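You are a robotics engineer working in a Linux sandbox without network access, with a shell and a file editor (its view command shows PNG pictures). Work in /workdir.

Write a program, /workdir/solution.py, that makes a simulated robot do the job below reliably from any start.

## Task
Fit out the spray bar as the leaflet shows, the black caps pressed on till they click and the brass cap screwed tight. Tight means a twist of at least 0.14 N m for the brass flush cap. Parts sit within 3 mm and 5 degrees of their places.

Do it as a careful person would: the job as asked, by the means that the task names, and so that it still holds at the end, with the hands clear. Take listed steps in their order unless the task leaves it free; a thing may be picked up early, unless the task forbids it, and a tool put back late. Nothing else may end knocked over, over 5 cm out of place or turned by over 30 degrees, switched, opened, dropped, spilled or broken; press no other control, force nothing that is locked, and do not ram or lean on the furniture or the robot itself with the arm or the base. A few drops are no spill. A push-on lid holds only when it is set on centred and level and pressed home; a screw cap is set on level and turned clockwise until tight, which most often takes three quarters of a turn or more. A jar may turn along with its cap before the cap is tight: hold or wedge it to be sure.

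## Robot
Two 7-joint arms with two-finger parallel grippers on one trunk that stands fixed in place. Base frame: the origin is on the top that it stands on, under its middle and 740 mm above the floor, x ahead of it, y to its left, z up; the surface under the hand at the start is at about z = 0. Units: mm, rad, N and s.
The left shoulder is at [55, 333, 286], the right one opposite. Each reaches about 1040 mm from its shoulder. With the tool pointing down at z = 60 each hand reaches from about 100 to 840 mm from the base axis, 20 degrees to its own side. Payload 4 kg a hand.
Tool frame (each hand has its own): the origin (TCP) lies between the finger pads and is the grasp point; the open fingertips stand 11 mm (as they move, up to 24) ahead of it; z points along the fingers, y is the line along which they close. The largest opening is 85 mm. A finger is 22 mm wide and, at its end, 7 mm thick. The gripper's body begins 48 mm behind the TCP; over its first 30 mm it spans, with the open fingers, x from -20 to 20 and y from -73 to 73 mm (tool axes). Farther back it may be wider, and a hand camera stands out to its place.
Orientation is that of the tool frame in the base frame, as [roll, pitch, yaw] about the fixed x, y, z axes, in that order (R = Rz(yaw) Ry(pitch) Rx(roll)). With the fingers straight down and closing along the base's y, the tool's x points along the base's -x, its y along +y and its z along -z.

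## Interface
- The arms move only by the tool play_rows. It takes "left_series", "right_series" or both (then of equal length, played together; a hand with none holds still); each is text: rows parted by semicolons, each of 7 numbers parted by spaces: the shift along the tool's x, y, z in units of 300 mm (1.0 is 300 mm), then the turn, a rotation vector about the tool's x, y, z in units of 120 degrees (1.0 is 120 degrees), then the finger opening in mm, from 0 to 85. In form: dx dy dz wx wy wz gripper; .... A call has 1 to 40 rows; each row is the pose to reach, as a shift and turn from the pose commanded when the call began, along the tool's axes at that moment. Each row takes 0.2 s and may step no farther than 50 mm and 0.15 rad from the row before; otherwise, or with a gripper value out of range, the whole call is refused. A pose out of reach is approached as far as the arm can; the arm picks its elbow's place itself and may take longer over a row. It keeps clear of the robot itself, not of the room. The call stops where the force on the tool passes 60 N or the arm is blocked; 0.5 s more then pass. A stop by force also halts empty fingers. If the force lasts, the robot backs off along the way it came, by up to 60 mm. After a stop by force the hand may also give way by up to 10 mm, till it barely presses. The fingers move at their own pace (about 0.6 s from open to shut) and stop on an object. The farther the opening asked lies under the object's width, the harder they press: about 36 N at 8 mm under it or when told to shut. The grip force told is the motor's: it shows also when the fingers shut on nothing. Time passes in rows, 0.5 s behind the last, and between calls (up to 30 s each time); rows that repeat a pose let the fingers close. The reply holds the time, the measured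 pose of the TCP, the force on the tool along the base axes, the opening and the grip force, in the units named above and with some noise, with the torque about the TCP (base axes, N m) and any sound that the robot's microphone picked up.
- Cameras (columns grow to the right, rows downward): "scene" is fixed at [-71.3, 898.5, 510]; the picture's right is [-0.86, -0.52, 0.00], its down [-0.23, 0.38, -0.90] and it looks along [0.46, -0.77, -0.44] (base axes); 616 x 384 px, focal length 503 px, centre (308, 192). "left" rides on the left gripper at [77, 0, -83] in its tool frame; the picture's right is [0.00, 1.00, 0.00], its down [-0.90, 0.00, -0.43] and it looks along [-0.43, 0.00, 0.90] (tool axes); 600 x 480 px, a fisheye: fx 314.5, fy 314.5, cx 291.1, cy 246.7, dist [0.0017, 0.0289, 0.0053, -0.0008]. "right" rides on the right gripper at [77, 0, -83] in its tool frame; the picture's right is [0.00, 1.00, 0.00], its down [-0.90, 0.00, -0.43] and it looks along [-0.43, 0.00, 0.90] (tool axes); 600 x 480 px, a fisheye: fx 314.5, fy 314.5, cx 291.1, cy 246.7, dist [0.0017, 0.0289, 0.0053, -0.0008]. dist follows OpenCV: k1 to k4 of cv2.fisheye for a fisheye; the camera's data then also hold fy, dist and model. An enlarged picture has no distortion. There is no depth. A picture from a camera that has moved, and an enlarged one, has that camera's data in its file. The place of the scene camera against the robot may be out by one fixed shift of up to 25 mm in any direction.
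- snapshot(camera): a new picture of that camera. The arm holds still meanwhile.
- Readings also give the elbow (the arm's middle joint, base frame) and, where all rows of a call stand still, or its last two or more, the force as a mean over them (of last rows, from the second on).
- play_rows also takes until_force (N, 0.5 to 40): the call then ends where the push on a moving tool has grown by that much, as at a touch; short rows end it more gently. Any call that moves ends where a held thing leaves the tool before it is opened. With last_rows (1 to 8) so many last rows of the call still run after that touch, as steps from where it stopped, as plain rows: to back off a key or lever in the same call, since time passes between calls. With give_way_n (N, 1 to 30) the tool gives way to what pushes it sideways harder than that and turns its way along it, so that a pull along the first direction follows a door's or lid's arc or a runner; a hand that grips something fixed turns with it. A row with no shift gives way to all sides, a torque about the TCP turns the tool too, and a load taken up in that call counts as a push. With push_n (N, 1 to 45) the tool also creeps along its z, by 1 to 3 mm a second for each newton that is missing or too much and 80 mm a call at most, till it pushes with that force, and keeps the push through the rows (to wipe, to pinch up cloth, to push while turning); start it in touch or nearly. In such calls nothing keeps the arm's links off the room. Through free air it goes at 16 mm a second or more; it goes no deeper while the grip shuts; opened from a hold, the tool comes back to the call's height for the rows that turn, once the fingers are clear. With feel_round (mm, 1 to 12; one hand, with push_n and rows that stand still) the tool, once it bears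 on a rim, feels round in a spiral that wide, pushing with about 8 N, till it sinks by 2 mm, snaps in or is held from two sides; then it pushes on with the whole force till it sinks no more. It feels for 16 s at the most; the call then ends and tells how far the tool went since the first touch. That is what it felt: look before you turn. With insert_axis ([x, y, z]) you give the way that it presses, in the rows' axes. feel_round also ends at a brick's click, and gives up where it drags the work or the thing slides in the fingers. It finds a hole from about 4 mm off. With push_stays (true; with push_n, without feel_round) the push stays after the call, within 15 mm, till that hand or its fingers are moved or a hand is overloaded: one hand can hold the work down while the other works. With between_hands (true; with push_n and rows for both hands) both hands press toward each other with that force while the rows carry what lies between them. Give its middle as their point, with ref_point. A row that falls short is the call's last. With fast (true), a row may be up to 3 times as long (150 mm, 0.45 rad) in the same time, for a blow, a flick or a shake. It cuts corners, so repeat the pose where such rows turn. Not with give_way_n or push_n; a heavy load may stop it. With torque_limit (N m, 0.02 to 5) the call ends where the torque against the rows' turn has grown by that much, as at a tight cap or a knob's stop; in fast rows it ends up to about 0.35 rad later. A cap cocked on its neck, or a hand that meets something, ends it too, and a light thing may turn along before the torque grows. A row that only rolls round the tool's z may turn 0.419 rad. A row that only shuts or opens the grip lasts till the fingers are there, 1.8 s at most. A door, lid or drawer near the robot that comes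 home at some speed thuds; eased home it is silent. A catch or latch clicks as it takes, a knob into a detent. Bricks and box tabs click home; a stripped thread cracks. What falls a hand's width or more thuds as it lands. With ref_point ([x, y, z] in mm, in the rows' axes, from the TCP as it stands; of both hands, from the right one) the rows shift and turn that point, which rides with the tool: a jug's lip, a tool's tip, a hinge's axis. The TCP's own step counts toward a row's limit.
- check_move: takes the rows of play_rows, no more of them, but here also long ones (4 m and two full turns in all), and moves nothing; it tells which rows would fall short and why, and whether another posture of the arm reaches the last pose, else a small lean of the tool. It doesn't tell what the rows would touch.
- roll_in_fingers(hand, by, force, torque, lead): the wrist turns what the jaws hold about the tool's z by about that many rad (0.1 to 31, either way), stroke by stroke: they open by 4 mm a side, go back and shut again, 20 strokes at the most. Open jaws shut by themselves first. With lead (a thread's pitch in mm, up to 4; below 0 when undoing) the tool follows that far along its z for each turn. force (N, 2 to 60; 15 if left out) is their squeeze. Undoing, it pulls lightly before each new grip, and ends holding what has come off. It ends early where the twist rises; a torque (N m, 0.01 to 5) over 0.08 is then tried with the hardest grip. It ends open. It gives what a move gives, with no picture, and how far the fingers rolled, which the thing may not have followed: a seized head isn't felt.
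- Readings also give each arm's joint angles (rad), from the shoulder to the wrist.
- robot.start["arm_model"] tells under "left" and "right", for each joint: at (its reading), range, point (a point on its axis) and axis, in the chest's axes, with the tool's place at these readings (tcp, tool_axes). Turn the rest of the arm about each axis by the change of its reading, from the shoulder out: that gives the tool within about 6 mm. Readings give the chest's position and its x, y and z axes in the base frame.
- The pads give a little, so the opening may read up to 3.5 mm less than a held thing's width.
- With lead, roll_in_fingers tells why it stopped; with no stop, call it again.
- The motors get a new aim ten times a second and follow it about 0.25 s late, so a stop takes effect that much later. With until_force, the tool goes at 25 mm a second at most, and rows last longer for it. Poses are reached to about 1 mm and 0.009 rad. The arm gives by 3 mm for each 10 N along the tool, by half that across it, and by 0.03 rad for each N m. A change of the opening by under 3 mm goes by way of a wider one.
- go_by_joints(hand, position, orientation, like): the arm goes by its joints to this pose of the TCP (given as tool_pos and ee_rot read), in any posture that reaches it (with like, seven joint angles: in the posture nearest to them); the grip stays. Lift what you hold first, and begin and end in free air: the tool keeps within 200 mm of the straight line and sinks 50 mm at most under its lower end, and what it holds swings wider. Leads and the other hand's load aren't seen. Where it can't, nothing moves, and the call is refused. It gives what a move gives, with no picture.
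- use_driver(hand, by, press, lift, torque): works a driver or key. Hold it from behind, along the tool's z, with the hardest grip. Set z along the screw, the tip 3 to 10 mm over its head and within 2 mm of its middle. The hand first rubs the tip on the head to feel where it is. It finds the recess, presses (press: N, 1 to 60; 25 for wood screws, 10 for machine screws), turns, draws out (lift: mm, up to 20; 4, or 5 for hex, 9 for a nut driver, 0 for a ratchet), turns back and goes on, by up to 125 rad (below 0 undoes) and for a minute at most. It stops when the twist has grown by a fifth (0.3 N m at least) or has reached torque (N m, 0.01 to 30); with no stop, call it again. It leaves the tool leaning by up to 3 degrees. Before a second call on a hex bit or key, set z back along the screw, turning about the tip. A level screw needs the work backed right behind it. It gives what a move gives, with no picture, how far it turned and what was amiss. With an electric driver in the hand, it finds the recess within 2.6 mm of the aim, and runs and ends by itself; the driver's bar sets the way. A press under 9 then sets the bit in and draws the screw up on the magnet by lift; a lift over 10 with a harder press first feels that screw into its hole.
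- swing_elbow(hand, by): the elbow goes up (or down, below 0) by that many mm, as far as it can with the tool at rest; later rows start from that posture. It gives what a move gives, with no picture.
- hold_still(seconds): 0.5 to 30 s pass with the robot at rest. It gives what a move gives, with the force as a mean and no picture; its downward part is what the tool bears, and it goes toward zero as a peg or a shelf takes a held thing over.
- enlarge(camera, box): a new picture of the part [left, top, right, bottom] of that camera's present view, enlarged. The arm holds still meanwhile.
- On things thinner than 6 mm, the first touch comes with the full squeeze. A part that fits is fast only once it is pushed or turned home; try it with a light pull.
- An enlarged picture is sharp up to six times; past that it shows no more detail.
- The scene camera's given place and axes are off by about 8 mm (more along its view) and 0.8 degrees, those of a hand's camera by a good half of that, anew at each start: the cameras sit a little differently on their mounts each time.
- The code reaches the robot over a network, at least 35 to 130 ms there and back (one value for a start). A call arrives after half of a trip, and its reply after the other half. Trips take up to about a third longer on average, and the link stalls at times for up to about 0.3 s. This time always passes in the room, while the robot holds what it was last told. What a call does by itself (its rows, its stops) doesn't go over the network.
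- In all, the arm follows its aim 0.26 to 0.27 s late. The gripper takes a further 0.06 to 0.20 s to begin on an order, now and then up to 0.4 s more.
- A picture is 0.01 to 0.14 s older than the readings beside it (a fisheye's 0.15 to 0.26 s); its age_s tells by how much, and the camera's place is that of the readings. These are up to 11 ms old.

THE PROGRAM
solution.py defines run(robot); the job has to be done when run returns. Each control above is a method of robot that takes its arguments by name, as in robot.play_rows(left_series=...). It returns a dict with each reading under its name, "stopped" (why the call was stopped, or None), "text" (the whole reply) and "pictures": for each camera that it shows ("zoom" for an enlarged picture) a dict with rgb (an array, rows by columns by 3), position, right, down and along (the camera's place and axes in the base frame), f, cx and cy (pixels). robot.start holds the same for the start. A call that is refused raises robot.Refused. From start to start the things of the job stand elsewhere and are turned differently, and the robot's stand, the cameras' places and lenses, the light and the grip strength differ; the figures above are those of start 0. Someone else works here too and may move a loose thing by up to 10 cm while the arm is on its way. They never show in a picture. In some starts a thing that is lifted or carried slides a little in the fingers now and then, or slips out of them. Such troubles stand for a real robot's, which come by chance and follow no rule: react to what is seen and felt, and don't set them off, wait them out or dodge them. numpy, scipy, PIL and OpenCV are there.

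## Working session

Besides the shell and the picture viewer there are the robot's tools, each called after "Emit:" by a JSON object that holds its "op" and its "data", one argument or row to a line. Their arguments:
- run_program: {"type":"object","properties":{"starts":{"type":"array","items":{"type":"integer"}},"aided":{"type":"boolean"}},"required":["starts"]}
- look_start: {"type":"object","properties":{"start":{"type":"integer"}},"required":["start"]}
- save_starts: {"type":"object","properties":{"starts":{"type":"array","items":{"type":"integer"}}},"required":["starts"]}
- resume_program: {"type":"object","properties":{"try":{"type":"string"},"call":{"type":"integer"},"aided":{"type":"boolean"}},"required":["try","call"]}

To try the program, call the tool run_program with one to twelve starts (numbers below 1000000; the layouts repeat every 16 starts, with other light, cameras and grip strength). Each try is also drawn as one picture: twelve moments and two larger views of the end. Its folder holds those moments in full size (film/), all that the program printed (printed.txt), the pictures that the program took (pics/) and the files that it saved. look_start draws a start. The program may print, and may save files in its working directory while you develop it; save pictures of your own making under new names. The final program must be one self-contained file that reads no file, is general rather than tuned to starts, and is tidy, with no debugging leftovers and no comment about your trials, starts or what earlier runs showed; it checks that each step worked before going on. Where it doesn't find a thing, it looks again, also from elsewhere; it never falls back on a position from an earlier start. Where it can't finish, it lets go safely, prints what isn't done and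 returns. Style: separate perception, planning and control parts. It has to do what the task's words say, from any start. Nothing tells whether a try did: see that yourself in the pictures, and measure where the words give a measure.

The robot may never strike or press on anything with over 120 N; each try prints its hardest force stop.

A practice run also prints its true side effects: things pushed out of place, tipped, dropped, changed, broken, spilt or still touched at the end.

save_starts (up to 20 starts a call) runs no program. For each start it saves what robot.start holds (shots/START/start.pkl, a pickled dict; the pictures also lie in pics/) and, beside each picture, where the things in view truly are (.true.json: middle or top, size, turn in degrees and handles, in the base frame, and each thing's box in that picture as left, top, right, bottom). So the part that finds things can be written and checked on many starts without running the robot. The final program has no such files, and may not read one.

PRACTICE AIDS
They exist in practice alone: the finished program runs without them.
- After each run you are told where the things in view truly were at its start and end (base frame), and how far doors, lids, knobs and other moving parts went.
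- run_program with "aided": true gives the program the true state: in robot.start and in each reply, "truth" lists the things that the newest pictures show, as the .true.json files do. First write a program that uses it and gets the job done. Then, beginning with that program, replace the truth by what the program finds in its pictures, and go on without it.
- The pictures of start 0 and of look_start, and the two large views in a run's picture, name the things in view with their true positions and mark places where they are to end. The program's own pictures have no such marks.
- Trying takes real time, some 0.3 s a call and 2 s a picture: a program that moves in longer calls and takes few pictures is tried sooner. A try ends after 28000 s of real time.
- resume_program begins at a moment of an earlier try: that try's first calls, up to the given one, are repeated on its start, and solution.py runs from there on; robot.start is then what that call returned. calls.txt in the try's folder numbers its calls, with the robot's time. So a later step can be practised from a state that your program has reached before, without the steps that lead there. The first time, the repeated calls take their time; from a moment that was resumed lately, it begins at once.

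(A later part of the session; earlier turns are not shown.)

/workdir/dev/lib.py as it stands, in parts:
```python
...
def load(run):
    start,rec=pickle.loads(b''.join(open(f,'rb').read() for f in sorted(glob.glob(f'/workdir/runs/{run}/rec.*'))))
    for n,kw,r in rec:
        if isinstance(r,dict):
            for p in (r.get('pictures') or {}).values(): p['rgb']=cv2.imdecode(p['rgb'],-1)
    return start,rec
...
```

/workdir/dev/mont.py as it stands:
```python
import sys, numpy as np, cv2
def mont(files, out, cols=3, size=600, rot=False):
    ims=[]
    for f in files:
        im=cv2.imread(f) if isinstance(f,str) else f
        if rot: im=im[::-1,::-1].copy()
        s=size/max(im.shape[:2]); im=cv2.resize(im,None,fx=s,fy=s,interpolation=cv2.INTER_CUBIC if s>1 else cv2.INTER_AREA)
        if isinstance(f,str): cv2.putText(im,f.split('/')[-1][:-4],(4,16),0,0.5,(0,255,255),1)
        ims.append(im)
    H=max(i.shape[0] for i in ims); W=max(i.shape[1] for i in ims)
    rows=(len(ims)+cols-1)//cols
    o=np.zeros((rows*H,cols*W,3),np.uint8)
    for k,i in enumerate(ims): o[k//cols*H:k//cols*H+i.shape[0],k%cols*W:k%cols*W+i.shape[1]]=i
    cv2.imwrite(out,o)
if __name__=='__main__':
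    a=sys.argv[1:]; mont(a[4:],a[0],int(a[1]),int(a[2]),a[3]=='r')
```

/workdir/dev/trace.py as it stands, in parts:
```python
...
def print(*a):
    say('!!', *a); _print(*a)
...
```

```bash
cd /workdir && sed -n 1,400p src/4_control.py
```

```text
# ======================================================================================
# Control: the arms and the job
# ======================================================================================

class Trouble(Exception):
    """An attempt went wrong in a way that a fresh look may mend."""


class GiveUp(Exception):
    """The job can't be taken further."""


WIDE_OPEN, HOLD_TOLERANCE = 85.0, 3.0
AXIAL_STIFFNESS = 3.3
AIMED_TWIST, SURE_TWIST = 1.5 * TIGHT_TWIST, 1.25 * TIGHT_TWIST
ELBOW_UP = [0, 0.3, 0, 1.5, 0, 1.3, 1.57]


def has_clicked(reply):
    return any(sound in (reply.get("heard") or "") for sound in ("snap", "click"))


class Arm:
    """One arm with its gripper and camera. `held` is the part in its fingers, in the tool frame."""

    def __init__(self, robot, hand, readings):
        self.robot, self.hand, self.readings = robot, hand, readings
        self.camera = Camera(robot.start["pictures"][hand])
        self.other = None
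        self.grip, self.held, self.held_width, self.held_excess = WIDE_OPEN, None, 0.0, 0.0
        self.offset = np.zeros(3)

    def read(self, name):
        return np.array(self.readings[f"{self.hand}_{name}"], float)

    @property
    def pose(self):
        """The tool's pose, in the same terms as the pictures of its camera."""
        return Pose.of(self.read("tool_pos") + self.offset, Rotation.from_euler("xyz", self.read("ee_rot")).as_matrix())

    @property
    def width(self):
        return float(self.read("grip_width"))

    def has_hold(self):
        return self.held is not None and abs(self.width - self.held_width) < HOLD_TOLERANCE

    def outline(self):
        pose = self.pose
        return [block @ pose.rotation.T + pose.position for block in finger_blocks(self.width) + HAND_BLOCKS]

    def series(self, poses):
        """The poses as rows; a turn that passes half a circle is carried on the same way round."""
        start, rows, spin = self.pose, [], np.zeros(3)
        for pose in poses:
            shift = (pose.position - start.position) @ start.rotation
            short = Rotation.from_matrix(start.rotation.T @ pose.rotation).as_rotvec()
            spin = min(short, short - 2 * np.pi * unit(short), key=lambda v: np.linalg.norm(v - spin))
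            rows.append(" ".join(f"{value:.6f}" for value in (*shift / 300, *spin / np.radians(120), self.grip)))
        return {f"{self.hand}_series": "; ".join(rows)}

    def play(self, poses, **options):
        """Plays the poses as rows and returns the last reply."""
        while True:
            start = self.pose
            count = next((i for i, pose in enumerate(poses[:40]) if start.angle_to(pose) > 2.9), 40)
            try:
                reply = self.robot.play_rows(**self.series(poses[:count]), **options)
            except self.robot.Refused as refusal:
                raise Trouble(f"a move was refused: {refusal}") from refusal
            self.readings.update(reply)
            poses = poses[count:]
            if self.held is not None and not self.has_hold():
                raise Trouble(f"the {self.held.kind} slipped out of the fingers")
            if reply["stopped"] or not poses:
                return reply

    def move(self, way, **options):
        """Follows the way to its end, or raises Trouble."""
        tolerance = 6 + 0.015 * np.linalg.norm(way[-1].position - self.pose.position)
        reply = self.play(way + way[-1:], **options)
        pose = self.pose
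        if np.linalg.norm(pose.position - way[-1].position) > tolerance or pose.angle_to(way[-1]) > 0.04:
            raise Trouble(f"the {self.hand} hand did not get there: {reply['stopped'] or 'out of reach'}")

    def line_up(self, goal):
        """Goes to a near pose and corrects until the tool stands closely over it."""
        for _ in range(3):
            reply = self.play(line(self.pose, goal, 5), until_force=5)
            if reply["stopped"] or np.linalg.norm((self.pose.position - goal.position)[:2]) < 0.45:
                return

    def rise(self, by):
        goal = self.pose.raised(by)
        reply = self.play(line(self.pose, goal, 25))
        if reply["stopped"] or self.pose.position[2] < goal.position[2] - 15:
            raise Trouble(f"the {self.hand} hand did not come up: {reply['stopped'] or 'out of reach'}")

    def is_held_down(self):
        """Whether what the fingers hold withstands a light pull."""
        return bool(self.play(line(self.pose, self.pose.raised(8), 2), until_force=8)["stopped"])

    def twist_up_to(self, aim):
        """Turns slowly clockwise, seen from above, until the twist reaches the aim. Returns the twist reached."""
        self.play([self.pose] * 3)
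        poses = rolled(self.pose, 0.7, 0.02)
        reply = self.play(poses + poses[-1:] * 3, torque_limit=max(aim + self.read("wrist_torque")[2], 0.05))
        return aim if "torque" in (reply["stopped"] or "") else -float(self.read("wrist_torque")[2])

        self.grip = min(opening, WIDE_OPEN)
        self.play([self.pose])

    def let_go(self, opening):
        self.held = None
        self.set_grip(opening)

    def reaches(self, poses):
        """Whether the robot finds that it can pass through the poses."""
        every = -(-len(poses) // 40)
        try:
            return "fall short" not in self.robot.check_move(**self.series(poses[::-every][::-1]))["text"]
        except self.robot.Refused:
            return False

    def is_contorted(self):
        joints = self.read("joint angles")
        askew = joints[0] + SIDE[self.hand] * posture(self.hand, self.pose).bearing
        return max(abs(askew), abs(joints[2]), abs(joints[4])) > 1.5

    def raise_elbow(self):
        if abs(self.read("joint angles")[2]) > 0.7:
            self.readings.update(self.robot.swing_elbow(hand=self.hand, by=200))

    def wound_yaw(self):
        """The tool's yaw, with the whole turns that the last joint tells."""
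        near = posture(self.hand, self.pose).bearing + SIDE[self.hand] * (np.pi - self.read("joint angles")[6])
        return near + wrap(self.pose.yaw - near)

    def go_by_joints(self, pose):
        angles = Rotation.from_matrix(pose.rotation).as_euler("xyz")
        self.readings.update(self.robot.go_by_joints(
            hand=self.hand, position=pose.position.tolist(), orientation=angles.tolist(), like=ELBOW_UP))

    def _view(self, picture):
        view = View(picture, self.camera, self.width, self.other.outline())
        self.offset = view.tool_position - self.read("tool_pos")
        return view

    def look_around(self, reply=None):
        """A wide picture: a new one, or the one in a reply that is at hand."""
        picture = (reply or self.robot.snapshot(camera=self.hand))["pictures"][self.hand]
        if len(self.camera.table_tints) < 4:
            self.camera.learn_table(picture["rgb"])
        return self._view(picture)

    def look_at(self, point, radius):
        """An enlarged picture of the space within the radius of the point."""
        pose = self.pose
        sight = self.camera.sight(pose.position, pose.rotation)
        half = np.clip(radius * sight.scale(point), 50, 200)
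        centre = np.clip(sight.project(point), half, self.camera.size - half)
        box = [int(value) for value in (*(centre - half), *(centre + half))]
        return self._view(self.robot.enlarge(camera=self.hand, box=box)["pictures"]["zoom"])


Task = namedtuple("Task", "arm grasp placing")


class Job:
    """Works through the leaflet, checking each step before the next."""

    SPARE_ATTEMPTS, MOST_SETBACKS, MOST_SEARCHES, MOST_STROKES = 20, 3, 4, 24

    def __init__(self, robot):
        self.robot, readings = robot, dict(robot.start)
        self.arms = {hand: Arm(robot, hand, readings) for hand in SIDE}
        self.arms["left"].other, self.arms["right"].other = self.arms["right"], self.arms["left"]
        self.scene = Scene()
        self.active = None
        self.surveys, self.searches = 0, 0
        self.setbacks, self.failed_grasps = [], []
        self.twist = 0.0

    def run(self):
        self.persist(self.get_ready)
        views = self.persist(self.look_for_bar)
        for arm in (self.active, self.active.other):
            self.persist(self.calibrate, arm)
        self.scene.survey(views)
        for step in STEPS[:-1]:
            self.do_step(step)
        self.persist(self.fit_flush_cap)

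    def persist(self, action, *arguments, attempts=4):
        for _ in range(attempts):
            try:
                return action(*arguments)
            except Trouble as trouble:
                self.recover(trouble)
        raise GiveUp(f"{action.__name__} failed {attempts} times")

    def unfinished(self):
        missing = [f"{kind} on port {port + 1}" for step in STEPS for port, kind in self.open_ports(step).items()]
        return missing + ([] if self.twist >= TIGHT_TWIST else ["tightening the brass cap"])

    # ---- Getting about ----

    def get_ready(self):
        """Lifts both hands over everything and brings them home, the outer one first."""
        self.scene.find_tall_things([arm.look_around(self.robot.start) for arm in self.arms.values()])
        for arm in sorted(self.arms.values(), key=lambda arm: -SIDE[arm.hand] * arm.pose.position[1]):
            lifted, goal = arm.pose.at_height(CRUISING_HEIGHT), home(arm.hand, self.scene.wall)
            arm.play(line(arm.pose, lifted) + line(lifted, goal, whole_turn=wound_yaw(arm.hand, goal) - arm.wound_yaw()))
            self.straighten(arm)

    def use(self, arm):
        """Sends the other arm home, so that only one is over the table."""
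        if self.active is not None and self.active is not arm:
            self.park(self.active)
        self.active = arm
        return arm

    def park(self, arm):
        """Brings the hand home; a contorted arm gets there without turning its last joint."""
        goal = home(arm.hand, self.scene.wall)
        arm.raise_elbow()
        if arm.is_contorted():
            swung = posture(arm.hand, goal).bearing - posture(arm.hand, arm.pose).bearing
            self.travel(arm, Pose(goal.position, arm.pose.yaw + swung))
            self.straighten(arm)
        self.travel(arm, goal)
        self.straighten(arm)

    def straighten(self, arm):
        """Brings the elbow of an arm that is at home up again, if it has strayed."""
        if arm.is_contorted():
            try:
                arm.go_by_joints(home(arm.hand, self.scene.wall))
            except self.robot.Refused as refusal:
                print(f"The {arm.hand} elbow stays where it is: {refusal}")

    def find_way(self, arm, goal, beyond=()):
        """A clear way to the goal that the robot confirms along with the poses beyond it, or None."""
        points = tool_skin(arm.held_width if arm.held is not None else max(arm.width, arm.grip), arm.held)
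        for way in islice(ways(arm.hand, arm.pose, goal, points, self.scene.solids()), 4):
            if arm.reaches(way + list(beyond)):
                return way
        return None

    def travel(self, arm, goal):
        way = self.find_way(arm, goal)
        if way is None:
            raise Trouble(f"no clear way for the {arm.hand} hand")
        arm.move(way)

    def travel_to_any(self, arm, goals, most=6):
        for goal in islice(goals, most):
            way = self.find_way(arm, goal)
            if way is not None:
                arm.move(way)
                return True
        return False

    def recover(self, trouble):
        """Frees the hand after a failed attempt and looks at what is under it."""
        print(f"Trying again: {trouble}")
        arm = self.active
        if arm is None:
            return
        try:
            self.free(arm)
            if arm.pose.position[2] < 230:
                arm.play(line(arm.pose, arm.pose.at_height(230), 25))
            if arm.is_contorted():
                self.park(arm)
            if arm.hand in self.scene.bars:
                self.scene.update_parts(arm.look_around())
        except Trouble as further:
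            print(f"While recovering: {further}")

    def free(self, arm):
        """Lifts the hand off the work and puts down what it holds, unless that is stuck fast."""
        if arm.has_hold() and arm.pose.position[2] < 150:
            if arm.play(line(arm.pose, arm.pose.at_height(150), 5), until_force=15)["stopped"]:
                arm.held = None
        if arm.has_hold():
            self.put_down(arm)
        arm.let_go(max(arm.width + 6, 24))
        if arm.pose.position[2] < 150:
            arm.play(line(arm.pose, arm.pose.at_height(150), 25))

    # ---- Looking ----

    def look_over_table(self):
        """Wide pictures of the whole table from both hands."""
        views = []
        round_, self.surveys = self.surveys, self.surveys + 1
        for arm in sorted(self.arms.values(), key=lambda arm: arm is not self.active):
            self.use(arm).grip = WIDE_OPEN
            for pose in survey_poses(arm.hand, round_, self.scene.wall):
                if self.travel_to_any(arm, [pose, pose.shifted([30, 0, 0])]):
                    views.append(arm.look_around())
        if not views:
            raise Trouble("no view of the table")
        return views

    def look_for_bar(self):
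        views = self.look_over_table()
        self.scene.find_tall_things(views)
        self.scene.bar = find_bar(views)
        if self.scene.bar is None:
            raise Trouble("the bar was not seen")
        return views

    def survey(self):
        self.scene.survey(self.look_over_table())

    def calibrate(self, arm):
        """Finds how the arm's camera sits and where the ports are for this arm."""
        self.use(arm).grip = WIDE_OPEN
        views, bar = [], self.scene.bar
        for point, height, over, yaws in calibration_sights(bar):
            if self.travel_to_any(arm, viewpoints(arm.hand, point, arm.pose, self.scene.solids(), height, over, yaws)):
                views.append(arm.look_at(point, 155 if height > 100 else 110))
        if len(views) < 4:
            raise Trouble("too few views of the bar")
        if not self.scene.bars:
            bar = orient_bar(views, calibrate(views, bar, range(1, FLUSH_PORT))[1])
            if bar is None:
                raise Trouble("the ends of the bar can't be told apart")
        mount, bar, misfit = calibrate(views, bar, range(FLUSH_PORT))
        if misfit > 0.8:
            raise Trouble("the views of the bar disagree")
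        arm.camera.mount, self.scene.bar, self.scene.bars[arm.hand] = mount, bar, bar

    def examine(self, part, arm):
        """Goes over the part and locates it closely. Returns it with the picture."""
        scene = self.scene
        for arm in (arm, arm.other):
            self.use(arm).grip = 50.0
            if self.travel_to_any(arm, viewpoints(arm.hand, part.middle, arm.pose, scene.solids(), 140, 70)):
                break
        else:
            raise Trouble(f"no view of a {part.kind}")
        wide = arm.look_around()
        if scene.furniture_has_moved(wide):
            self.survey()
            return None, None
        scene.update_parts(wide)
        near = [p for p in scene.loose if p.kind in lookalikes(part.kind) and apart(p, part) < 40]
        if not near:
            raise Trouble(f"a {part.kind} is no longer where it was")
        part = min(near, key=lambda p: apart(p, part))
        view = arm.look_at(part.middle, 40)
        fit = locate([view], lookalikes(part.kind), part.middle, scene.floors(part))
        if fit.quality < PLAIN_FIT - 0.15:
            scene.dismiss(part)
            raise Trouble(f"what looked like a {part.kind} is none")
        scene.replace(part, fit.part, 1.0)
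        return fit.part, view

    # ---- One step of the leaflet ----

    def open_ports(self, step):
        return {port: kind for port, kind in step.items() if all(p.kind != kind for p in self.scene.fitted[port])}

    def do_step(self, step):
        attempts = 2 * len(step) + self.SPARE_ATTEMPTS
        while self.open_ports(step):
            attempts -= 1
            if attempts < 0:
                raise GiveUp("too many attempts failed")
            try:
                self.fit_next(self.open_ports(step))
                if not self.open_ports(step) and FLUSH_PORT not in step:
                    self.inspect()
            except Trouble as trouble:
                self.recover(trouble)

    def choose(self, kinds):
        """The part to take next, or None: best one on the active hand's side that has given no trouble."""
        def troubles(part):
            return sum(apart(part, other) < 20 for other in self.setbacks)

        def cost(part):
            switch = hand_for(part.middle, self.active.hand) != self.active.hand
            off_bar = np.linalg.norm(part.middle - self.scene.bar.origin)
            return 2 * troubles(part) + switch + 4 * (part.kind not in kinds) + off_bar / 1000

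        def worth_a_look(part):
            doubtful = self.scene.loose[part] > 1.0 and any(kind in kinds for kind in lookalikes(part.kind))
            return (part.kind in kinds or doubtful) and troubles(part) < self.MOST_SETBACKS

        return min(filter(worth_a_look, self.scene.loose), key=cost, default=None)

    def fit_next(self, open_ports):
        self.active.raise_elbow()
```

```bash
cd /workdir && sed -n 400,700p src/4_control.py
```

```text
        self.active.raise_elbow()
        if self.active.is_contorted():
            self.park(self.active)
        part = self.choose(set(open_ports.values()))
        if part is None:
            self.search(open_ports)
            return
        self.setbacks.append(part)
        part, view = self.examine(part, self.arms[hand_for(part.middle, self.active.hand)])
        ports = [port for port, kind in open_ports.items() if part is not None and kind == part.kind]
        if not ports:
            return
        port = self.scene.port_under(part)
        if port in ports and part.shape is not QUICK_CAP:
            del self.scene.loose[part]
            self.book(self.active, part.kind, port)
            return
        arm, _, placing = self.pick(part, view, ports)
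        if port in ports and arm.is_held_down():
            self.leave(arm, port)
        else:
            arm.rise(45)
            if placing.port is None:
                if is_square(arm.held):
                    self.check_held(arm)
                self.put_down(arm, ports)
            else:
                self.place(arm, ports)
        self.setbacks.pop()

    def search(self, open_ports):
        """Looks for missing parts: all over the table, then on the ports, where one may have dropped in."""
        self.searches += 1
        if self.searches > self.MOST_SEARCHES:
            raise GiveUp(f"no {' or '.join(sorted(set(open_ports.values())))} was found")
        self.setbacks, self.failed_grasps = [], []
        self.survey()
        arm = self.active
        for port, kind in open_ports.items():
            part = self.scene.bars[arm.hand].seated(kind, port)
            if self.choose({kind}) is None and \
                    self.travel_to_any(arm, viewpoints(arm.hand, part.middle, arm.pose, self.scene.solids(), 70, 0)):
                fit = fit_on_port(arm.look_at(part.middle, 32), part)
                if fit.quality > PLAIN_FIT:
                    self.scene.loose[fit.part] = 1.0

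    def plan(self, part, ports):
        """An arm, a grasp and a placing for the part, and the way to it. If it can't go on to a
        port from where it lies, the task is to put it down in a better way first."""
        poses_now = {hand: arm.pose for hand, arm in self.arms.items()}
        for grasp, placing in tasks(part, poses_now, self.active.hand, self.scene, ports):
            if any(is_like(grasp, failed) for failed in self.failed_grasps):
                continue
            arm = self.use(self.arms[grasp.hand])
            arm.grip = grasp.opening
            lifted = grasp.pose.raised(80)
            onward = arc(arm.hand, lifted, placing.pose.raised(70)) + [placing.pose]
            way = self.find_way(arm, grasp.pose.raised(OVER_GRASP), [grasp.pose] * 3 + [lifted] + onward)
            if way is not None:
                return Task(arm, grasp, placing), way
        raise Trouble(f"no way to take a {part.kind}")

    def approach(self, part, view, ports):
        """Brings a hand over the part and has a last look at it. Returns the task and the part."""
        for _ in range(3):
            task, way = self.plan(part, ports)
            self.failed_grasps.append(task.grasp)
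            task.arm.move(way)
            close = task.arm.look_at(part.middle, 32)
            views = [view, close] if view.camera is close.camera else [close]
            fit = locate(views, [part.kind], part.middle, self.scene.floors(part))
            if fit.quality < PLAIN_FIT - 0.15:
                raise Trouble(f"the {part.kind} is not under the hand")
            self.scene.replace(part, fit.part, 1.0)
            if np.linalg.norm(fit.part.middle - part.middle) < 4 and fit.part.axis @ part.axis > np.cos(0.2):
                return task, fit.part
            self.failed_grasps.pop()
            part = fit.part
        raise Trouble(f"the {part.kind} could not be located")

    def pick(self, part, view, ports):
        """Grips the part and finds how it sits in the fingers. A grasp counts as failed until it holds."""
        task, part = self.approach(part, view, ports)
        arm, grasp, square = task.arm, task.grasp, is_square(task.grasp.held)
        pose = grasp_on(grasp, part)
        above = pose.raised(OVER_GRASP - 6)
        arm.move(line(arm.pose, above) + line(above, pose, 5), until_force=5)
        arm.set_grip(0.0)
        if abs(arm.width - grasp.width) > HOLD_TOLERANCE if square else arm.width < 8:
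            arm.set_grip(grasp.opening)
            raise Trouble(f"the fingers missed the {part.kind}")
        self.failed_grasps.pop()
        del self.scene.loose[part]
        arm.held, arm.held_width = arm.pose.to_tool(part), grasp.width if square else arm.width
        if square:
            view = arm.look_at(part.middle, 28)
            part, arm.held_excess = gauge_held_part(view, arm.pose.to_room(centred(arm.pose.to_tool(part))))
            arm.held = centred(arm.pose.to_tool(part))
        return task

    def check_held(self, arm):
        """Looks at the held part. Tells whether it has swung in the fingers."""
        view = arm.look_at(arm.pose.to_room(arm.held).middle, 28)
        expected = arm.pose.to_room(arm.held)
        part = follow_held_part(view, expected, arm.held_excess)
        if part is None:
            raise Trouble(f"the {expected.kind} does not sit in the fingers as it should")
        arm.held = centred(arm.pose.to_tool(part))
        return part.axis @ expected.axis < np.cos(0.12)

    def put_down(self, arm, ports=()):
        """Puts the held part down on a free place, from where it can be taken to one of the ports."""
        for laying in islice(layings(arm.hand, arm.held, arm.held_width, arm.pose, self.scene, ports), 6):
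            way = self.find_way(arm, laying.pose.raised(OVER_GRASP + 15), [laying.pose])
            if way is not None:
                arm.move(way)
                arm.play(line(arm.pose, laying.pose.raised(-1), 4), until_force=4)
                part = arm.pose.to_room(arm.held)
                arm.let_go(arm.held_width + 12)
                self.scene.loose[part] = 5.0
                arm.rise(60)
                return
        raise Trouble(f"no place to put the {arm.held.kind} down")

    def place(self, arm, ports):
        """Carries the held part to one of the ports and seats it."""
        placing = self.carry(arm, ports)
        clicked = self.seat(arm, placing)
        if arm.held.shape is QUICK_CAP and not clicked:
            self.press_home(arm)
        self.leave(arm, placing.port)

    def leave(self, arm, port):
        """Lets go of a part that has been seated, and checks it."""
        part = self.book(arm, arm.held.kind, port)
        arm.let_go(arm.held_width + 9)
        arm.rise(50)
        self.check_port(arm, port, arm.look_at(part.middle, 32))

    def book(self, arm, kind, port):
        self.scene.fitted[port].append(self.scene.bars[arm.hand].seated(kind, port))
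        self.searches = 0
        return self.scene.fitted[port][-1]

    def carry(self, arm, ports):
        """Brings the held part upright over a port, with its place in the fingers known."""
        for _ in range(4):
            for placing in islice(placings(arm.hand, arm.held, arm.held_width, arm.pose, self.scene, ports), 8):
                way = self.find_way(arm, over_entry(placing.pose, arm.held), [placing.pose])
                if way is not None:
                    break
            else:
                raise Trouble(f"no way to bring the {arm.held.kind} on to a port")
            arm.move(way)
            if not self.check_held(arm):
                return placing
        raise Trouble(f"the {arm.held.kind} keeps swinging in the fingers")

    def seat(self, arm, placing):
        """Lowers the held part on to its seat, feeling for it where it catches. Tells whether it clicked."""
        seat, bar = SEATS[arm.held.shape], self.scene.bars[arm.hand]

        def aim(z):
            return Pose.putting(arm.held.foot, bar.port(placing.port, z), placing.pose.yaw, swing(arm.held))

        def height():
            return arm.pose.to_room(arm.held).foot[2]

        def lower(start):
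            return arm.play(line(arm.pose, start, 3) + line(start, start.raised(seat.rest - 2 - height()), 3), until_force=9)

        def feel():
            down = (-UP @ arm.pose.rotation).round(4).tolist()
            return arm.play([arm.pose] * 2, push_n=9, feel_round=3, insert_axis=down)

        for _ in range(3):
            arm.line_up(aim(seat.entry + 2.5))
            for action in (lambda: lower(aim(height())), feel, lambda: lower(arm.pose), feel):
                reply = action()
                if height() < catching_height(arm.held, arm.held_width):
                    return has_clicked(reply)
            arm.rise(seat.clear + OVER_ENTRY - height())
            self.check_held(arm)
        raise Trouble(f"the {arm.held.kind} would not go on to port {placing.port + 1}")

    @staticmethod
    def press_home(arm):
        """Presses the held cap down till it clicks, or till it withstands a light pull."""
        for push in (22, 30, 38):
            reply = arm.play(line(arm.pose, arm.pose.raised(-push / AXIAL_STIFFNESS), 2), until_force=push)
            if has_clicked(reply):
                return
            slack = max(arm.read("force")[2], 0) / AXIAL_STIFFNESS
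            arm.play(line(arm.pose, arm.pose.raised(slack + 2), 1) + [arm.pose.raised(slack + 2)] * 2)
            if arm.read("force")[2] < -3:
                return
        raise Trouble("the black cap did not click")

    def check_port(self, arm, port, view, highest=None):
        """Checks the top part on a port, with a second look before it is given up as loose."""
        part = self.scene.bars[arm.hand].seated(self.scene.fitted[port][-1].kind, port)
        highest = highest or SEATS[part.shape].rest
        fit = fit_on_port(view, part)
        yaws = arm.pose.yaw + np.radians([-70, 70, -110, 110, 180])
        if not is_seated(fit, highest) and \
                self.travel_to_any(arm, viewpoints(arm.hand, part.middle, arm.pose, self.scene.solids(), 70, 0, yaws)):
            fit = fit_on_port(arm.look_at(part.middle, 32), part)
        if not is_seated(fit, highest):
            self.scene.fitted[port].pop()
            if fit.quality > 0.1:
                self.scene.loose[fit.part] = 1.0
            raise Trouble(f"the {part.kind} does not sit on port {port + 1}")

    def inspect(self):
        """Looks once more at all the parts of a step."""
        arm = self.active
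        for ports in ((3, 4), (0, 1, 2)):
            point = self.scene.bar.port(np.mean(ports), 75)
            if not self.travel_to_any(arm, viewpoints(arm.hand, point, arm.pose, self.scene.solids(), 80, 10)):
                raise Trouble("no view of the bar")
            view = arm.look_at(point, 70)
            for port in ports:
                self.check_port(arm, port, view)

    # ---- The brass cap ----

    def fit_flush_cap(self):
        """Sets the brass cap on, screws it tight and sees that it has gone right down."""
        self.do_step(STEPS[-1])
        arm, start = self.reach_flush_cap()
        twist = self.screw(arm, start)
        arm.rise(50)
        cap = self.scene.fitted[FLUSH_PORT][-1]
        self.check_port(arm, FLUSH_PORT, arm.look_at(cap.middle, 32), SEATS[FLUSH_CAP].home)
        if twist < SURE_TWIST:
            raise Trouble("the brass cap did not come tight")
        self.twist = twist

    def reach_flush_cap(self):
        """Brings open fingers round the brass cap. Returns the arm and the pose at which a stroke starts."""
        for arm in (self.active, self.active.other):
            for start in screwing_poses(arm.hand, self.scene):
                self.use(arm).grip = SCREWING_OPENING
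                way = self.find_way(arm, start.raised(40), [start] + line(start, Pose(start.position, start.yaw - STROKE)))
                if way is not None:
                    arm.move(way)
                    arm.move(line(arm.pose, start, 5), until_force=5)
                    return arm, start
        raise Trouble("no way to turn the brass cap")

    def screw(self, arm, start):
        """Runs the cap down with a light grip and, where that meets resistance or has long met none,
        goes on slowly with the hardest. Returns the twist that the cap has borne."""
        firmly, twist = False, 0.0
        for stroke in range(self.MOST_STROKES):
            arm.set_grip(0.0 if firmly else 2 * FLUSH_CAP.radius - 5)
            if abs(arm.width - 2 * FLUSH_CAP.radius) > HOLD_TOLERANCE:
                self.scene.fitted[FLUSH_PORT].clear()
                raise Trouble("the brass cap is not between the fingers")
            if firmly:
                twist, firmly = arm.twist_up_to(AIMED_TWIST), False
            else:
                reply = arm.play(rolled(arm.pose.raised(-0.7), STROKE, 0.25), torque_limit=0.08)
                firmly = bool(reply["stopped"]) or stroke > self.MOST_STROKES / 2
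            arm.set_grip(SCREWING_OPENING)
            if twist >= SURE_TWIST:
                break
            arm.move(rolled(Pose(start.position, arm.pose.yaw), wrap(arm.pose.yaw - start.yaw), 0.4))
        return twist

    def withdraw(self):
        """Leaves both hands empty and clear of the work."""
        arm = self.active
        if arm is not None:
            try:
                self.free(arm)
                self.park(arm)
            except Trouble as trouble:
                print(f"While withdrawing: {trouble}")


def run(robot):
    job = Job(robot)
    try:
        job.run()
    except (GiveUp, Trouble) as reason:
        print(f"Stopping: {reason}.")
    job.withdraw()
    missing = job.unfinished()
    if missing:
        print("Not done: " + ", ".join(missing) + ".")
    else:
        print(f"The spray bar is fitted out; the brass cap took a twist of {job.twist:.2f} N m.")
```

```bash
cd /workdir && cat dev/tl.sh dev/short.sh; for r in 016_start7 016_start10 016_start11; do echo == $r; grep -n '!!' runs/$r/log.txt | cut -c1-200; done; ls runs/016_start6 runs/016_start6/* | head -50
```

```text
#!/bin/bash
# log without forces/torques/pictures
sed -E "s/ T \[[^]]*\]//; s/np.float64//g; s/array//g; s/ F \[[^]]*\]//; s/quality=(....)[0-9]*/q=\1/; s/ +/ /g" /workdir/runs/$1/log.txt | grep -v ' snapshot'
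#!/bin/bash
# compact view of a run's log
sed -E "s/ q \[[^]]*\]//; s/ T \[[^]]*\]//; s/np.float64//g; s/array//g" /workdir/runs/$1/log.txt | grep -v '   snapshot\|   enlarge'
== 016_start7
417:!! Trying again: the black cap is not under the hand
555:!! Trying again: no way to bring the black cap on to a port
572:!! Trying again: what looked like a black cap is none
707:!! The spray bar is fitted out; the brass cap took a twist of 0.21 N m.
== 016_start10
454:!! Trying again: no way to take a black cap
646:!! The spray bar is fitted out; the brass cap took a twist of 0.21 N m.
== 016_start11
350:!! Trying again: the blue tip is not under the hand
391:!! Trying again: no way to take a blue tip
694:!! The spray bar is fitted out; the brass cap took a twist of 0.21 N m.
runs/016_start6/calls.txt
runs/016_start6/film.png
runs/016_start6/log.txt
runs/016_start6/printed.txt
runs/016_start6/rec.00
runs/016_start6/rec.01
runs/016_start6/solution.py
runs/016_start6/state_0.pkl
runs/016_start6/state_1.pkl
runs/016_start6/state_2.pkl
runs/016_start6/state_3.pkl

runs/016_start6:
calls.txt
film
film.png
log.txt
pics
printed.txt
rec.00
rec.01
solution.py
state_0.pkl
state_1.pkl
state_2.pkl
state_3.pkl

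runs/016_start6/film:
00_0s.png
01_24s.png
02_52s.png
03_98s.png
04_126s.png
05_158s.png
06_200s.png
07_251s.png
08_318s.png
09_441s.png
10_545s.png
11_660s.png

runs/016_start6/pics:
000_left.json
000_left.png
000_right.json
000_right.png
000_scene.json
000_scene.png
006_left.json
006_left.png
```

```bash
cd /workdir && cat dev/trace.py; cat dev/lib.py; python3 - <<'E'
import json,glob
for s in (6,11):
    for f in glob.glob(f'shots/{s}/pics/*scene*.true.json')+glob.glob(f'shots/{s}/*scene*.true.json'):
        d=json.load(open(f))
        for t in (d if isinstance(d,list) else d.get('things',d)):
            if 'holder' in t['name'] or 'rack' in t['name']: print(s,t)
E
```

```text
# ---- dev trace ----
import pickle, time, traceback
np.set_printoptions(precision=2, suppress=True, linewidth=200)
REC, LOG = [], []
def say(*a): LOG.append(' '.join(str(x) for x in a))
_print = print
def print(*a):
    say('!!', *a); _print(*a)
class Recorder:
    def __init__(s, robot):
        s.robot, s.start, s.Refused, s.n, s.t, s.pics = robot, robot.start, robot.Refused, 0, 0, 0
    def __getattr__(s, name):
        def call(**kw):
            s.n += 1
            try: r = getattr(s.robot, name)(**kw)
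            except s.Refused as e:
                REC.append((name, kw, str(e))); say(s.n, name, 'REFUSED', e); raise
            q = dict(r)
            if r.get('pictures'):
                q['pictures'] = {k: dict(v, rgb=cv2.imencode('.png', v['rgb'])[1]) for k, v in r['pictures'].items()}
            REC.append((name, kw, q)); s.t = r.get('t', s.t)
            h = 'left' if 'left_series' in kw or kw.get('hand') == 'left' else 'right'
            if name == 'check_move':
                if 'fall short' in r['text']: say(s.n, '    check', r['text'][:200])
            elif name in ('snapshot', 'enlarge'): say(s.n, '   ', name, kw)
            else:
                rows = kw.get(h+'_series', '').split(';')
                p = Pose.of(r[h+'_tool_pos'], Rotation.from_euler('xyz', r[h+'_ee_rot']).as_matrix())
                extra = {k: v for k, v in r.items() if not k.startswith(('left_', 'right_', 'chest', 'text', 'truth', 'pictures')) and 'allow a turn' not in k and not k.startswith('stopped in') and v is not None and k != 't'}
                say(s.n, '  t=%.1f' % s.t, name[:4], h[0], len(rows), {k: v for k, v in kw.items() if not k.endswith('series') and k not in ('like','orientation','position','hand')} or '', p.position.round(1), np.degrees(p.angles).round(1),
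                    'F', r[h+'_force'], 'T', r[h+'_wrist_torque'], 'w', r[h+'_grip_width'], r[h+'_grip_force'], 'q', np.round(r[h+'_joint angles'], 1), {k: (v[11:17]+v[v.find('):')+1:][:26] if k=='stopped' else v) for k, v in extra.items()} or '')
            return r
        return call
Part.__repr__ = lambda p: '%s%s%s' % (p.kind, p.foot.round(1), p.axis.round(2))
Pose.__repr__ = lambda p: '%s%s' % (p.position.round(1), np.degrees(p.angles).round(0))
Bar.__repr__ = lambda b: 'Bar%s %.4f' % (b.origin[:2].round(2), b.bearing)
def traced(name, show=lambda a, r: r):
    f = globals()[name]
    def g(*a, **k):
        t = time.process_time(); r = f(*a, **k); say('     ', name, show(a, r), '%.1fs' % (time.process_time()-t)); return r
    globals()[name] = g
for n in ('locate', 'fit_on_port', 'find_bar', 'find_leaflet', 'find_far_edge', 'find_racks', 'orient_bar'): traced(n)
traced('calibrate', lambda a, r: (r[0]*[1, 1, 1, 1e3, 1e3, 1e3], r[1], round(r[2], 2)))
traced('fit_held_part', lambda a, r: 'q %.2f shift %s tilt %s' % (r.quality, (r.part.foot-a[1].foot) @ a[0].tool_rotation, (r.part.axis-a[1].axis) @ a[0].tool_rotation))
def traced_method(cls, name, before=None, after=None):
    f = getattr(cls, name)
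    def g(self, *a, **k):
        if before: say('>', name, before(self, a))
        t = time.process_time(); r = f(self, *a, **k)
        if after: say('<', name, after(self, r), '%.1fs' % (time.process_time()-t))
        return r
    g.__name__ = name; setattr(cls, name, g)
traced_method(Scene, 'survey', None, lambda s, r: (s.table.vertices[::2, :2].round().tolist(), sorted((p.kind, *map(int, p.foot[:2].round())) for p in s.loose)))
traced_method(Job, 'examine', lambda s, a: (a[0], a[1].hand))
traced_method(Job, 'plan', None, lambda s, r: (r[0].arm.hand, r[0].grasp, r[0].placing))
traced_method(Job, 'seat', lambda s, a: (a[0].held, a[1], s.scene.bars[a[0].hand].port(a[1].port), a[0].offset))
traced_method(Job, 'screw', lambda s, a: a[1], lambda s, r: r)
traced_method(Job, 'search', lambda s, a: a[0])
traced_method(Job, 'put_down', lambda s, a: '')
BAR={}
_si=Scene.__init__
def _i(s): _si(s); s.bars=BAR
Scene.__init__=_i
traced('gauge_held_part', lambda a, r: 'excess %.1f' % r[1])
_run = run
def run(robot):
    t = time.time(); rec = Recorder(robot)
    try: _run(rec)
    except Exception: print(traceback.format_exc())
    finally:
        _print('sim %.0f s, real %.0f s, cpu %.0f s, calls %d' % (rec.t, time.time()-t, time.process_time(), rec.n))
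        open('log.txt', 'w').write('\n'.join(LOG)+'\n')
        blob = pickle.dumps((dict(robot.start), REC))
        for i in range(0, len(blob), 25000000): open('rec.%02d' % (i//25000000), 'wb').write(blob[i:i+25000000])

_let_go = Arm.let_go
def let_go(self, opening):
    if self.held is not None:
        p = self.pose.to_room(self.held)
        k = min(range(6), key=lambda k: np.linalg.norm((BAR[self.hand].port(k)-p.foot)[:2]))
        say('  LETGO', self.hand, p.kind, k, 'foot-port', (p.foot-BAR[self.hand].port(k, 0)).round(1), 'F', self.read('force'), 'yaw', round(np.degrees(self.pose.yaw)), 'lean', round(np.degrees(self.pose.lean)))
    _let_go(self, opening)
Arm.let_go = let_go

def _save_state(job, name):
    sc = job.scene
    state = dict(n=job.robot.n, active=job.active.hand, bars={h: (*b.origin[:2], b.bearing) for h, b in sc.bars.items()},
                 mounts={h: a.camera.mount for h, a in job.arms.items()}, tints={h: a.camera.table_tints for h, a in job.arms.items()},
                 lens={h: (a.camera.lens, a.camera.size) for h, a in job.arms.items()}, grips={h: a.grip for h, a in job.arms.items()},
                 offsets={h: a.offset for h, a in job.arms.items()}, readings={k: v for k, v in job.active.readings.items() if k.startswith(('left_', 'right_'))},
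                 leaflet=sc.leaflet, table=sc.table.vertices if sc.table else None, wall=[w.vertices for w in sc.wall], racks=sc.racks,
                 loose=[(p.kind, p.foot, p.axis, e) for p, e in sc.loose.items()], fitted=[[p.kind for p in s] for s in sc.fitted])
    pickle.dump(state, open('state_%s.pkl' % name, 'wb')); say('STATE', name, 'after call', job.robot.n)
_do_step = Job.do_step
def do_step(self, step):
    import os
    if not os.path.exists('state_%d.pkl' % STEPS.index(step)): _save_state(self, str(STEPS.index(step)))
    _do_step(self, step)
Job.do_step = do_step
import glob,pickle,json,time,sys
for f in sorted(glob.glob('/workdir/src/*.py')): exec(compile(open(f).read(),f,'exec'))
from mont import mont
np.set_printoptions(precision=2,suppress=True,linewidth=170)
def draw(view,part,label='',crop=True,gain=1.3):
    c=view.project(part.middle); h=28*view.scale(part.middle); s=400/(2*h)
    M=np.array([[s,0,200-s*c[0]],[0,s,200-s*c[1]]])
    im=cv2.convertScaleAbs(cv2.warpAffine(view.rgb[:,:,::-1].copy(),M,(400,400),flags=cv2.INTER_CUBIC),alpha=gain)
    e=part_edges(view,part,70)
    for p,o in zip(e.pixels,e.on_outline): cv2.circle(im,tuple(np.round((p@M[:,:2].T+M[:,2])*8).astype(int)),10,(255,0,255) if o else (255,255,0),-1,16,3)
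    for i,l in enumerate(label.split('\n')): cv2.putText(im,l,(3,15+16*i),0,.5,(0,255,255),1)
    return im
def truth_of(i):
    T={}
    for c in ('scene','left','right'):
        for t in json.load(open(f'/workdir/shots/{i}/pics/000_{c}.true.json'))['things']: T[(t['name'],tuple(t['centre']))]=t
    return list(T.values())
KIND={'nozzle strainer':'strainer','red nozzle tip':'red tip','blue nozzle tip':'blue tip','yellow nozzle tip':'yellow tip','quick cap':'black cap','brass flush cap':'brass cap'}
def load(run):
    start,rec=pickle.loads(b''.join(open(f,'rb').read() for f in sorted(glob.glob(f'/workdir/runs/{run}/rec.*'))))
    for n,kw,r in rec:
        if isinstance(r,dict):
            for p in (r.get('pictures') or {}).values(): p['rgb']=cv2.imdecode(p['rgb'],-1)
    return start,rec
def rot_of(r,h): return Rotation.from_euler('xyz',r[h+'_ee_rot']).as_matrix()
import re
class Fake:
    Refused=KeyError
    def __init__(s,start): s.start=start
def replay(run):
    """job with mounts from the log, and {call number: View}"""
    start,rec=load(run); job=Job(Fake(start)); V={}
    for a in job.arms.values(): a.look_around(start)
    log=open(f'/workdir/runs/{run}/log.txt').read().split('\n'); h=None
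    for l in log:
        m=re.search(r"enlarge \{'camera': '(\w+)'",l)
        if m: h=m.group(1)
        if l.strip().startswith('calibrate'):
            x=[float(v) for v in re.findall(r'-?\d+\.\d*',l.replace('float64',''))]
            job.arms[h].camera.mount=np.array(x[:6])/[1,1,1,1e3,1e3,1e3]; job.scene.bar=job.scene.bars[h]=Bar(*x[6:9])
    for i,(n,kw,r) in enumerate(rec):
        if n=='snapshot': V[i+1]=job.arms[kw['camera']].look_around(r)
        elif n=='enlarge': V[i+1]=job.arms[kw['camera']]._view(r['pictures']['zoom'])
        elif isinstance(r,dict) and 'left_tool_pos' in r: job.arms['left'].readings.update(r)
    return job,V,log
def logged_fits(log,name='locate'):
    n=None
    for l in log:
        m=re.match(r'(\d+) +enlarge',l)
        if m: n=int(m.group(1))
        m=re.search(name+r' Fit\(part=([a-z ]+)\[(.*?)\]\[(.*?)\], quality=([\d.]+)',l)
        if m: yield n,Part(m.group(1),np.array(m.group(2).split(),float),np.array(m.group(3).split(),float)),float(m.group(4))
```

```bash
cd /workdir && cat > /tmp/t.py <<'E'
import json
for i in (6,11):
    T={}
    for c in ('scene','left','right'):
        for t in json.load(open(f'/workdir/shots/{i}/pics/000_{c}.true.json'))['things']: T[(t['name'],tuple(t['centre']))]=t
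    for t in T.values():
        if 'holder' in t['name'] or 'rack' in t['name']: print(i,{k:v for k,v in t.items() if k!='box'})
E
python3 /tmp/t.py; dev/tl.sh 016_start7 | sed -n '395,420p;505,560p' | cut -c1-330
```

```text
329 t=404.5 play r 12 [ 293.9 -114.7 69.3] [-44.5 60.2 -0. ] w 43.8 0.0 q [-0.6 1.3 -1. 1.9 0.2 0.9 1.9] 
330 enlarge {'camera': 'right', 'box': [230, 280, 347, 397]}
 locate Fit(part=black cap[265.6 -99.6 0. ][0. 0. 1.], q=0.0) 0.2s
!! Trying again: the black cap is not under the hand
331 t=405.9 play r 1 [ 293.8 -114.9 69.3] [-44.5 60.1 0. ] w 50.0 0.1 q [-0.6 1.3 -1. 1.9 0.2 0.9 1.9] 
332 t=407.2 play r 4 [ 293. -115.4 152.6] [-44.6 60. -0. ] w 50.0 0.1 q [-0.6 1.2 -1.2 1.9 0.1 1. 1.9] 
333 t=408.6 play r 4 [ 293.5 -115.8 230.7] [-44.5 59.9 -0. ] w 50.0 0.1 q [-0.7 1.1 -1.3 1.9 -0. 1.2 1.8] 
335 t=411.9 swin r 1 {'by': 200} [ 293.5 -115.8 230.5] [-44.6 60.1 0. ] w 50.0 0.2 q [-0.2 0.6 -0.3 1.9 -0.6 1.4 2.5] {'right hand out of reach, approached as far as the arm can': 'row 1'}
> examine (black cap[194.6 167.4 0. ][0. 0. 1.], 'left')
337 t=414.9 play r 12 [ 370.5 -440.7 381.6] [-89.8 -0.2 -0.1] w 50.0 0.0 q [-0.4 0. -0.1 1.6 0. 1.5 1.9] 
339 t=417.6 play l 10 [252.1 202.8 152.5] [30.2 0. 0.1] w 49.9 0.1 q [ 0.7 0.1 0.2 2.4 -0. 0.7 2.1] 
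341 enlarge {'camera': 'left', 'box': [229, 57, 346, 174]}
 locate Fit(part=black cap[192. 168. -0.][0. 0. 1.], q=0.65) 0.2s
343 t=422.5 play l 10 [373.1 443.1 380.3] [89.8 0. -0.2] w 49.9 0.1 q [ 0.2 0. 0.6 1.6 -0. 1.5 2. ] 
< plan ('right', Grasp(hand='right', pose=[192. 168. 30.][210. 0. 0.], held=black cap[ 0. 0. 30.][ 0. 0. -1.], width=30, opening=44), Placing(pose=[265.9 107.5 85.3][270. 0. 0.], port=3)) 0.9s
345 t=428.9 play r 27 [192.9 167.3 66.9] [-149.8 0.2 -0.1] w 43.9 0.0 q [ 1. 0.8 -0.5 1.6 0.4 0.9 -1.1] 
346 enlarge {'camera': 'right', 'box': [224, 208, 351, 335]}
 locate Fit(part=black cap[194.3 168.2 -0. ][-0. -0. 1.], q=0.89) 0.2s
347 t=431.4 play r 8 {'until_force': 5} [193.1 168.5 30.4] [-149.8 0.2 -0.1] w 43.9 0.1 q [ 1. 0.9 -0.5 1.6 0.5 0.8 -1.2] 
348 t=433.1 play r 1 [193.2 168.3 30.5] [-149.8 0. 0.2] w 30.0 27.5 q [ 1. 0.9 -0.5 1.6 0.5 0.8 -1.2] 
349 enlarge {'camera': 'right', 'box': [222, 244, 360, 382]}
 fit_held_part q 0.98 shift [-0.52 -0.3 0.24] tilt [-0.01 0. 0. ] 0.1s
 gauge_held_part excess 0.3 0.1s
350 t=434.2 play r 2 [192.2 169.1 75.7] [-149.8 -0.1 0.2] w 30.0 27.5 q [ 1. 0.8 -0.5 1.6 0.4 0.9 -1.1] 
352 t=437.3 play r 12 [266.2 153.9 131.7] [-90. 0.2 0.1] w 30.0 28.0 q [ 0.7 0.8 -0.8 1.5 0.6 1.1 -0.1] 
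353 enlarge {'camera': 'right', 'box': [221, 244, 359, 382]}
> examine (black cap[191.8 -78.5 0. ][0. 0. 1.], 'right')
432 t=540.0 play r 7 [ 139.9 -124.1 156.9] [-138.4 0. -0.4] w 50.9 0.1 q [ 0.4 0.1 -0.8 2.4 0.1 0.7 -0.6] 
434 enlarge {'camera': 'right', 'box': [239, 62, 349, 173]}
 locate Fit(part=black cap[189.2 -66.5 15. ][ 0.38 -0.93 0. ], q=0.46) 0.2s
435 t=542.8 swin r 1 {'by': 200} [ 140.2 -124.1 156.9] [-138.4 0.1 -0.4] w 50.9 0.1 q [ 0.4 0.1 -0.8 2.4 0.1 0.7 -0.6] {'right hand out of reach, approached as far as the arm can': 'row 1'}
437 t=546.5 play r 12 [ 367. -444.5 380. ] [-90.5 -0.2 0.2] w 50.9 0.0 q [ 0.1 0. 0.5 1.6 -0. 1.5 1.9] 
< plan ('left', Grasp(hand='left', pose=[198.9 -90.4 27. ][112. -40. 0.], held=black cap[-12.1 0. 25.8][ 0.77 0. -0.64], width=30, opening=44), Placing(pose=[270.9 256.2 81.2][420. 50. 0.], port=0)) 0.2s
439 t=550.5 play l 16 [199.6 -92.6 59.6] [112.1 -40.2 0.2] w 44.2 0.1 q [ 1.1 1.2 -0.3 1. 0.2 1.7 -0.2] 
440 enlarge {'camera': 'left', 'box': [213, 172, 365, 325]}
 locate Fit(part=black cap[193.5 -79.5 -0. ][-0. 0. 1.], q=0.93) 0.2s
< plan ('left', Grasp(hand='left', pose=[195.4 -84.2 30. ][112. 0. 0.], held=black cap[-5. 0. 30.][ 0. 0. -1.], width=30, opening=44), Placing(pose=[268.5 242.3 85.3][495. 0. 0.], port=0)) 0.2s
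442 t=553.0 play l 7 [195.6 -84.1 68.6] [111.9 0.3 0.1] w 44.2 0.1 q [ 1. 0.7 -0.3 1.9 0.3 0.7 -0.4] 
443 enlarge {'camera': 'left', 'box': [224, 214, 355, 345]}
 locate Fit(part=black cap[192.5 -79.5 -0. ][-0. 0. 1.], q=0.84) 0.2s
444 t=555.6 play l 8 {'until_force': 5} [194. -84. 28.9] [112.2 -0.1 -0.1] w 44.2 0.0 q [ 1.1 0.7 -0.3 1.9 0.4 0.6 -0.4] 
445 t=556.8 play l 1 [194.1 -84. 29. ] [112.2 -0.1 -0.1] w 29.6 27.8 q [ 1.1 0.7 -0.3 1.9 0.4 0.6 -0.4] 
446 enlarge {'camera': 'left', 'box': [217, 259, 363, 405]}
 fit_held_part q 0.84 shift [-0.49 -0.29 0.68] tilt [-0. -0. 0.] 0.1s
 gauge_held_part excess 0.9 0.1s
447 t=558.0 play l 2 [193.1 -82.9 74.5] [112.2 0. -0.1] w 29.6 28.0 q [ 1. 0.6 -0.3 1.9 0.3 0.7 -0.4] 
!! Trying again: no way to bring the black cap on to a port
448 t=561.8 play l 16 {'until_force': 15} [194.6 -85.4 149.1] [112.2 0. -0.1] w 29.6 27.9 q [ 1. 0.5 -0.4 1.8 0.2 0.9 -0.3] 
> put_down 
450 t=563.1 play l 3 [181.3 -94.8 79.3] [120. 0. -0.1] w 29.6 27.5 q [ 1.1 0.6 -0.3 1.8 0.3 0.7 -0.5] 
451 t=566.4 play l 13 {'until_force': 4} [182.2 -93.5 29.2] [120. -0.4 0.2] w 29.6 27.5 q [ 1.1 0.7 -0.3 1.9 0.3 0.6 -0.5] 
 LETGO left black cap 5 foot-port [ -84.8 -105.1 0.2] yaw 120 lean 0
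452 t=567.3 play l 1 [182.2 -93.4 28. ] [120. -0.4 0.2] w 42.3 0.0 q [ 1.1 0.7 -0.3 1.9 0.3 0.6 -0.5] 
453 t=568.5 play l 3 [182.2 -92.2 87.5] [120. -0.3 0.2] w 42.3 0.1 q [ 1.1 0.6 -0.3 1.8 0.3 0.7 -0.5] 
454 t=569.5 play l 1 [182.2 -92.2 87.3] [120. -0.4 0.2] w 48.6 0.0 q [ 1.1 0.6 -0.3 1.8 0.3 0.7 -0.5] 
455 t=570.6 play l 3 [181.9 -91.9 152. ] [120. -0.3 0.2] w 48.6 0.0 q [ 1. 0.5 -0.4 1.8 0.2 0.9 -0.4] 
456 t=572.0 play l 4 [182.3 -92.2 226.8] [120. -0.3 0.3] w 48.6 0.0 q [ 1. 0.4 -0.4 1.6 0.2 1.1 -0.4] 
> examine (black cap[390.5 268.9 0. ][0. 0. 1.], 'left')
459 t=575.7 play l 12 [355.2 330.3 154.6] [119.9 0. 0. ] w 49.7 0.0 q [-0. 0.2 -0. 2.2 0. 0.7 1. ] 
461 enlarge {'camera': 'left', 'box': [232, 55, 348, 170]}
 locate Fit(part=black cap[396. 284.8 -0. ][-0. -0. 1.], q=0.0) 0.5s
!! Trying again: what looked like a black cap is none
462 t=578.8 play l 1 [355.1 330.3 154.5] [119.9 0. -0.1] w 55.6 0.0 q [-0. 0.2 -0. 2.2 0. 0.7 1. ] 
463 t=580.1 play l 4 [355.8 328.5 230.3] [119.9 0.1 -0.2] w 55.6 0.1 q [-0. 0.1 -0. 2.1 0. 1. 1. ] 
> examine (black cap[179.2 -86.8 0. ][0. 0. 1.], 'left')
466 t=583.6 play l 11 [146.1 -29.3 153.1] [119.9 -0.1 -0.1] w 49.6 0.1 q [ 1. 0.4 -0.5 2. 0.3 0.8 -0.5] 
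468 enlarge {'camera': 'left', 'box': [232, 57, 349, 174]}
 locate Fit(part=black cap[180. -88.8 0. ][-0. 0. 1.], q=0.53) 0.2s
< plan ('left', Grasp(hand='left', pose=[182.5 -93.1 30. ][120. 0. 0.], held=black cap[-5. 0. 30.][ 0. 0. -1.], width=30, opening=44), Placing(pose=[268.5 242.3 85.3][495. 0. 0.], port=0)) 0.3s
470 t=587.3 play l 4 [182.8 -93.7 64. ] [119.9 0. -0.1] w 43.7 0.1 q [ 1. 0.7 -0.4 1.8 0.4 0.7 -0.6] 
471 enlarge {'camera': 'left', 'box': [224, 217, 359, 351]}
 locate Fit(part=black cap[180. -88.6 0. ][-0. 0. 1.], q=0.89) 0.2s
472 t=589.8 play l 8 {'until_force': 5} [181.9 -93.3 29.3] [119.9 0. -0.1] w 43.7 0.1 q [ 1.1 0.7 -0.3 1.9 0.4 0.6 -0.6] 
473 t=590.9 play l 1 [182.3 -93.1 29.5] [119.9 -0.3 0.2] w 29.0 28.1 q [ 1. 0.7 -0.3 1.9 0.4 0.6 -0.6] 
474 enlarge {'camera': 'left', 'box': [217, 258, 363, 403]}
 fit_held_part q 0.86 shift [ 0.11 -0.28 0.81] tilt [-0. -0. 0.] 0.1s
 gauge_held_part excess 1.1 0.1s
475 t=592.1 play l 2 [182. -92.8 74.2] [119.9 -0.1 0.2] w 29.0 28.0 q [ 1. 0.7 -0.4 1.8 0.4 0.7 -0.6] 
477 t=595.1 play l 11 [267.2 241.3 134.8] [135.1 -0.4 -0.2] w 29.0 28.1 q [ 0.1 0.1 -0.3 2.4 0.1 0.6 0.3] 
478 enlarge {'camera': 'left', 'box': [217, 258, 363, 404]}
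 fit_held_part q 0.99 shift [-0.63 -0.31 0.75] tilt [-0. 0. 0.] 0.1s
> seat (black cap[-3.4 -0. 29.5][-0.01 -0. -1. ], Placing(pose=[267.4 243.4 84.8][495. -0. 0.], port=0), ([264.92, 245.88, 63.4 ]), ([-0.36, 0.67, 0.22]))
```

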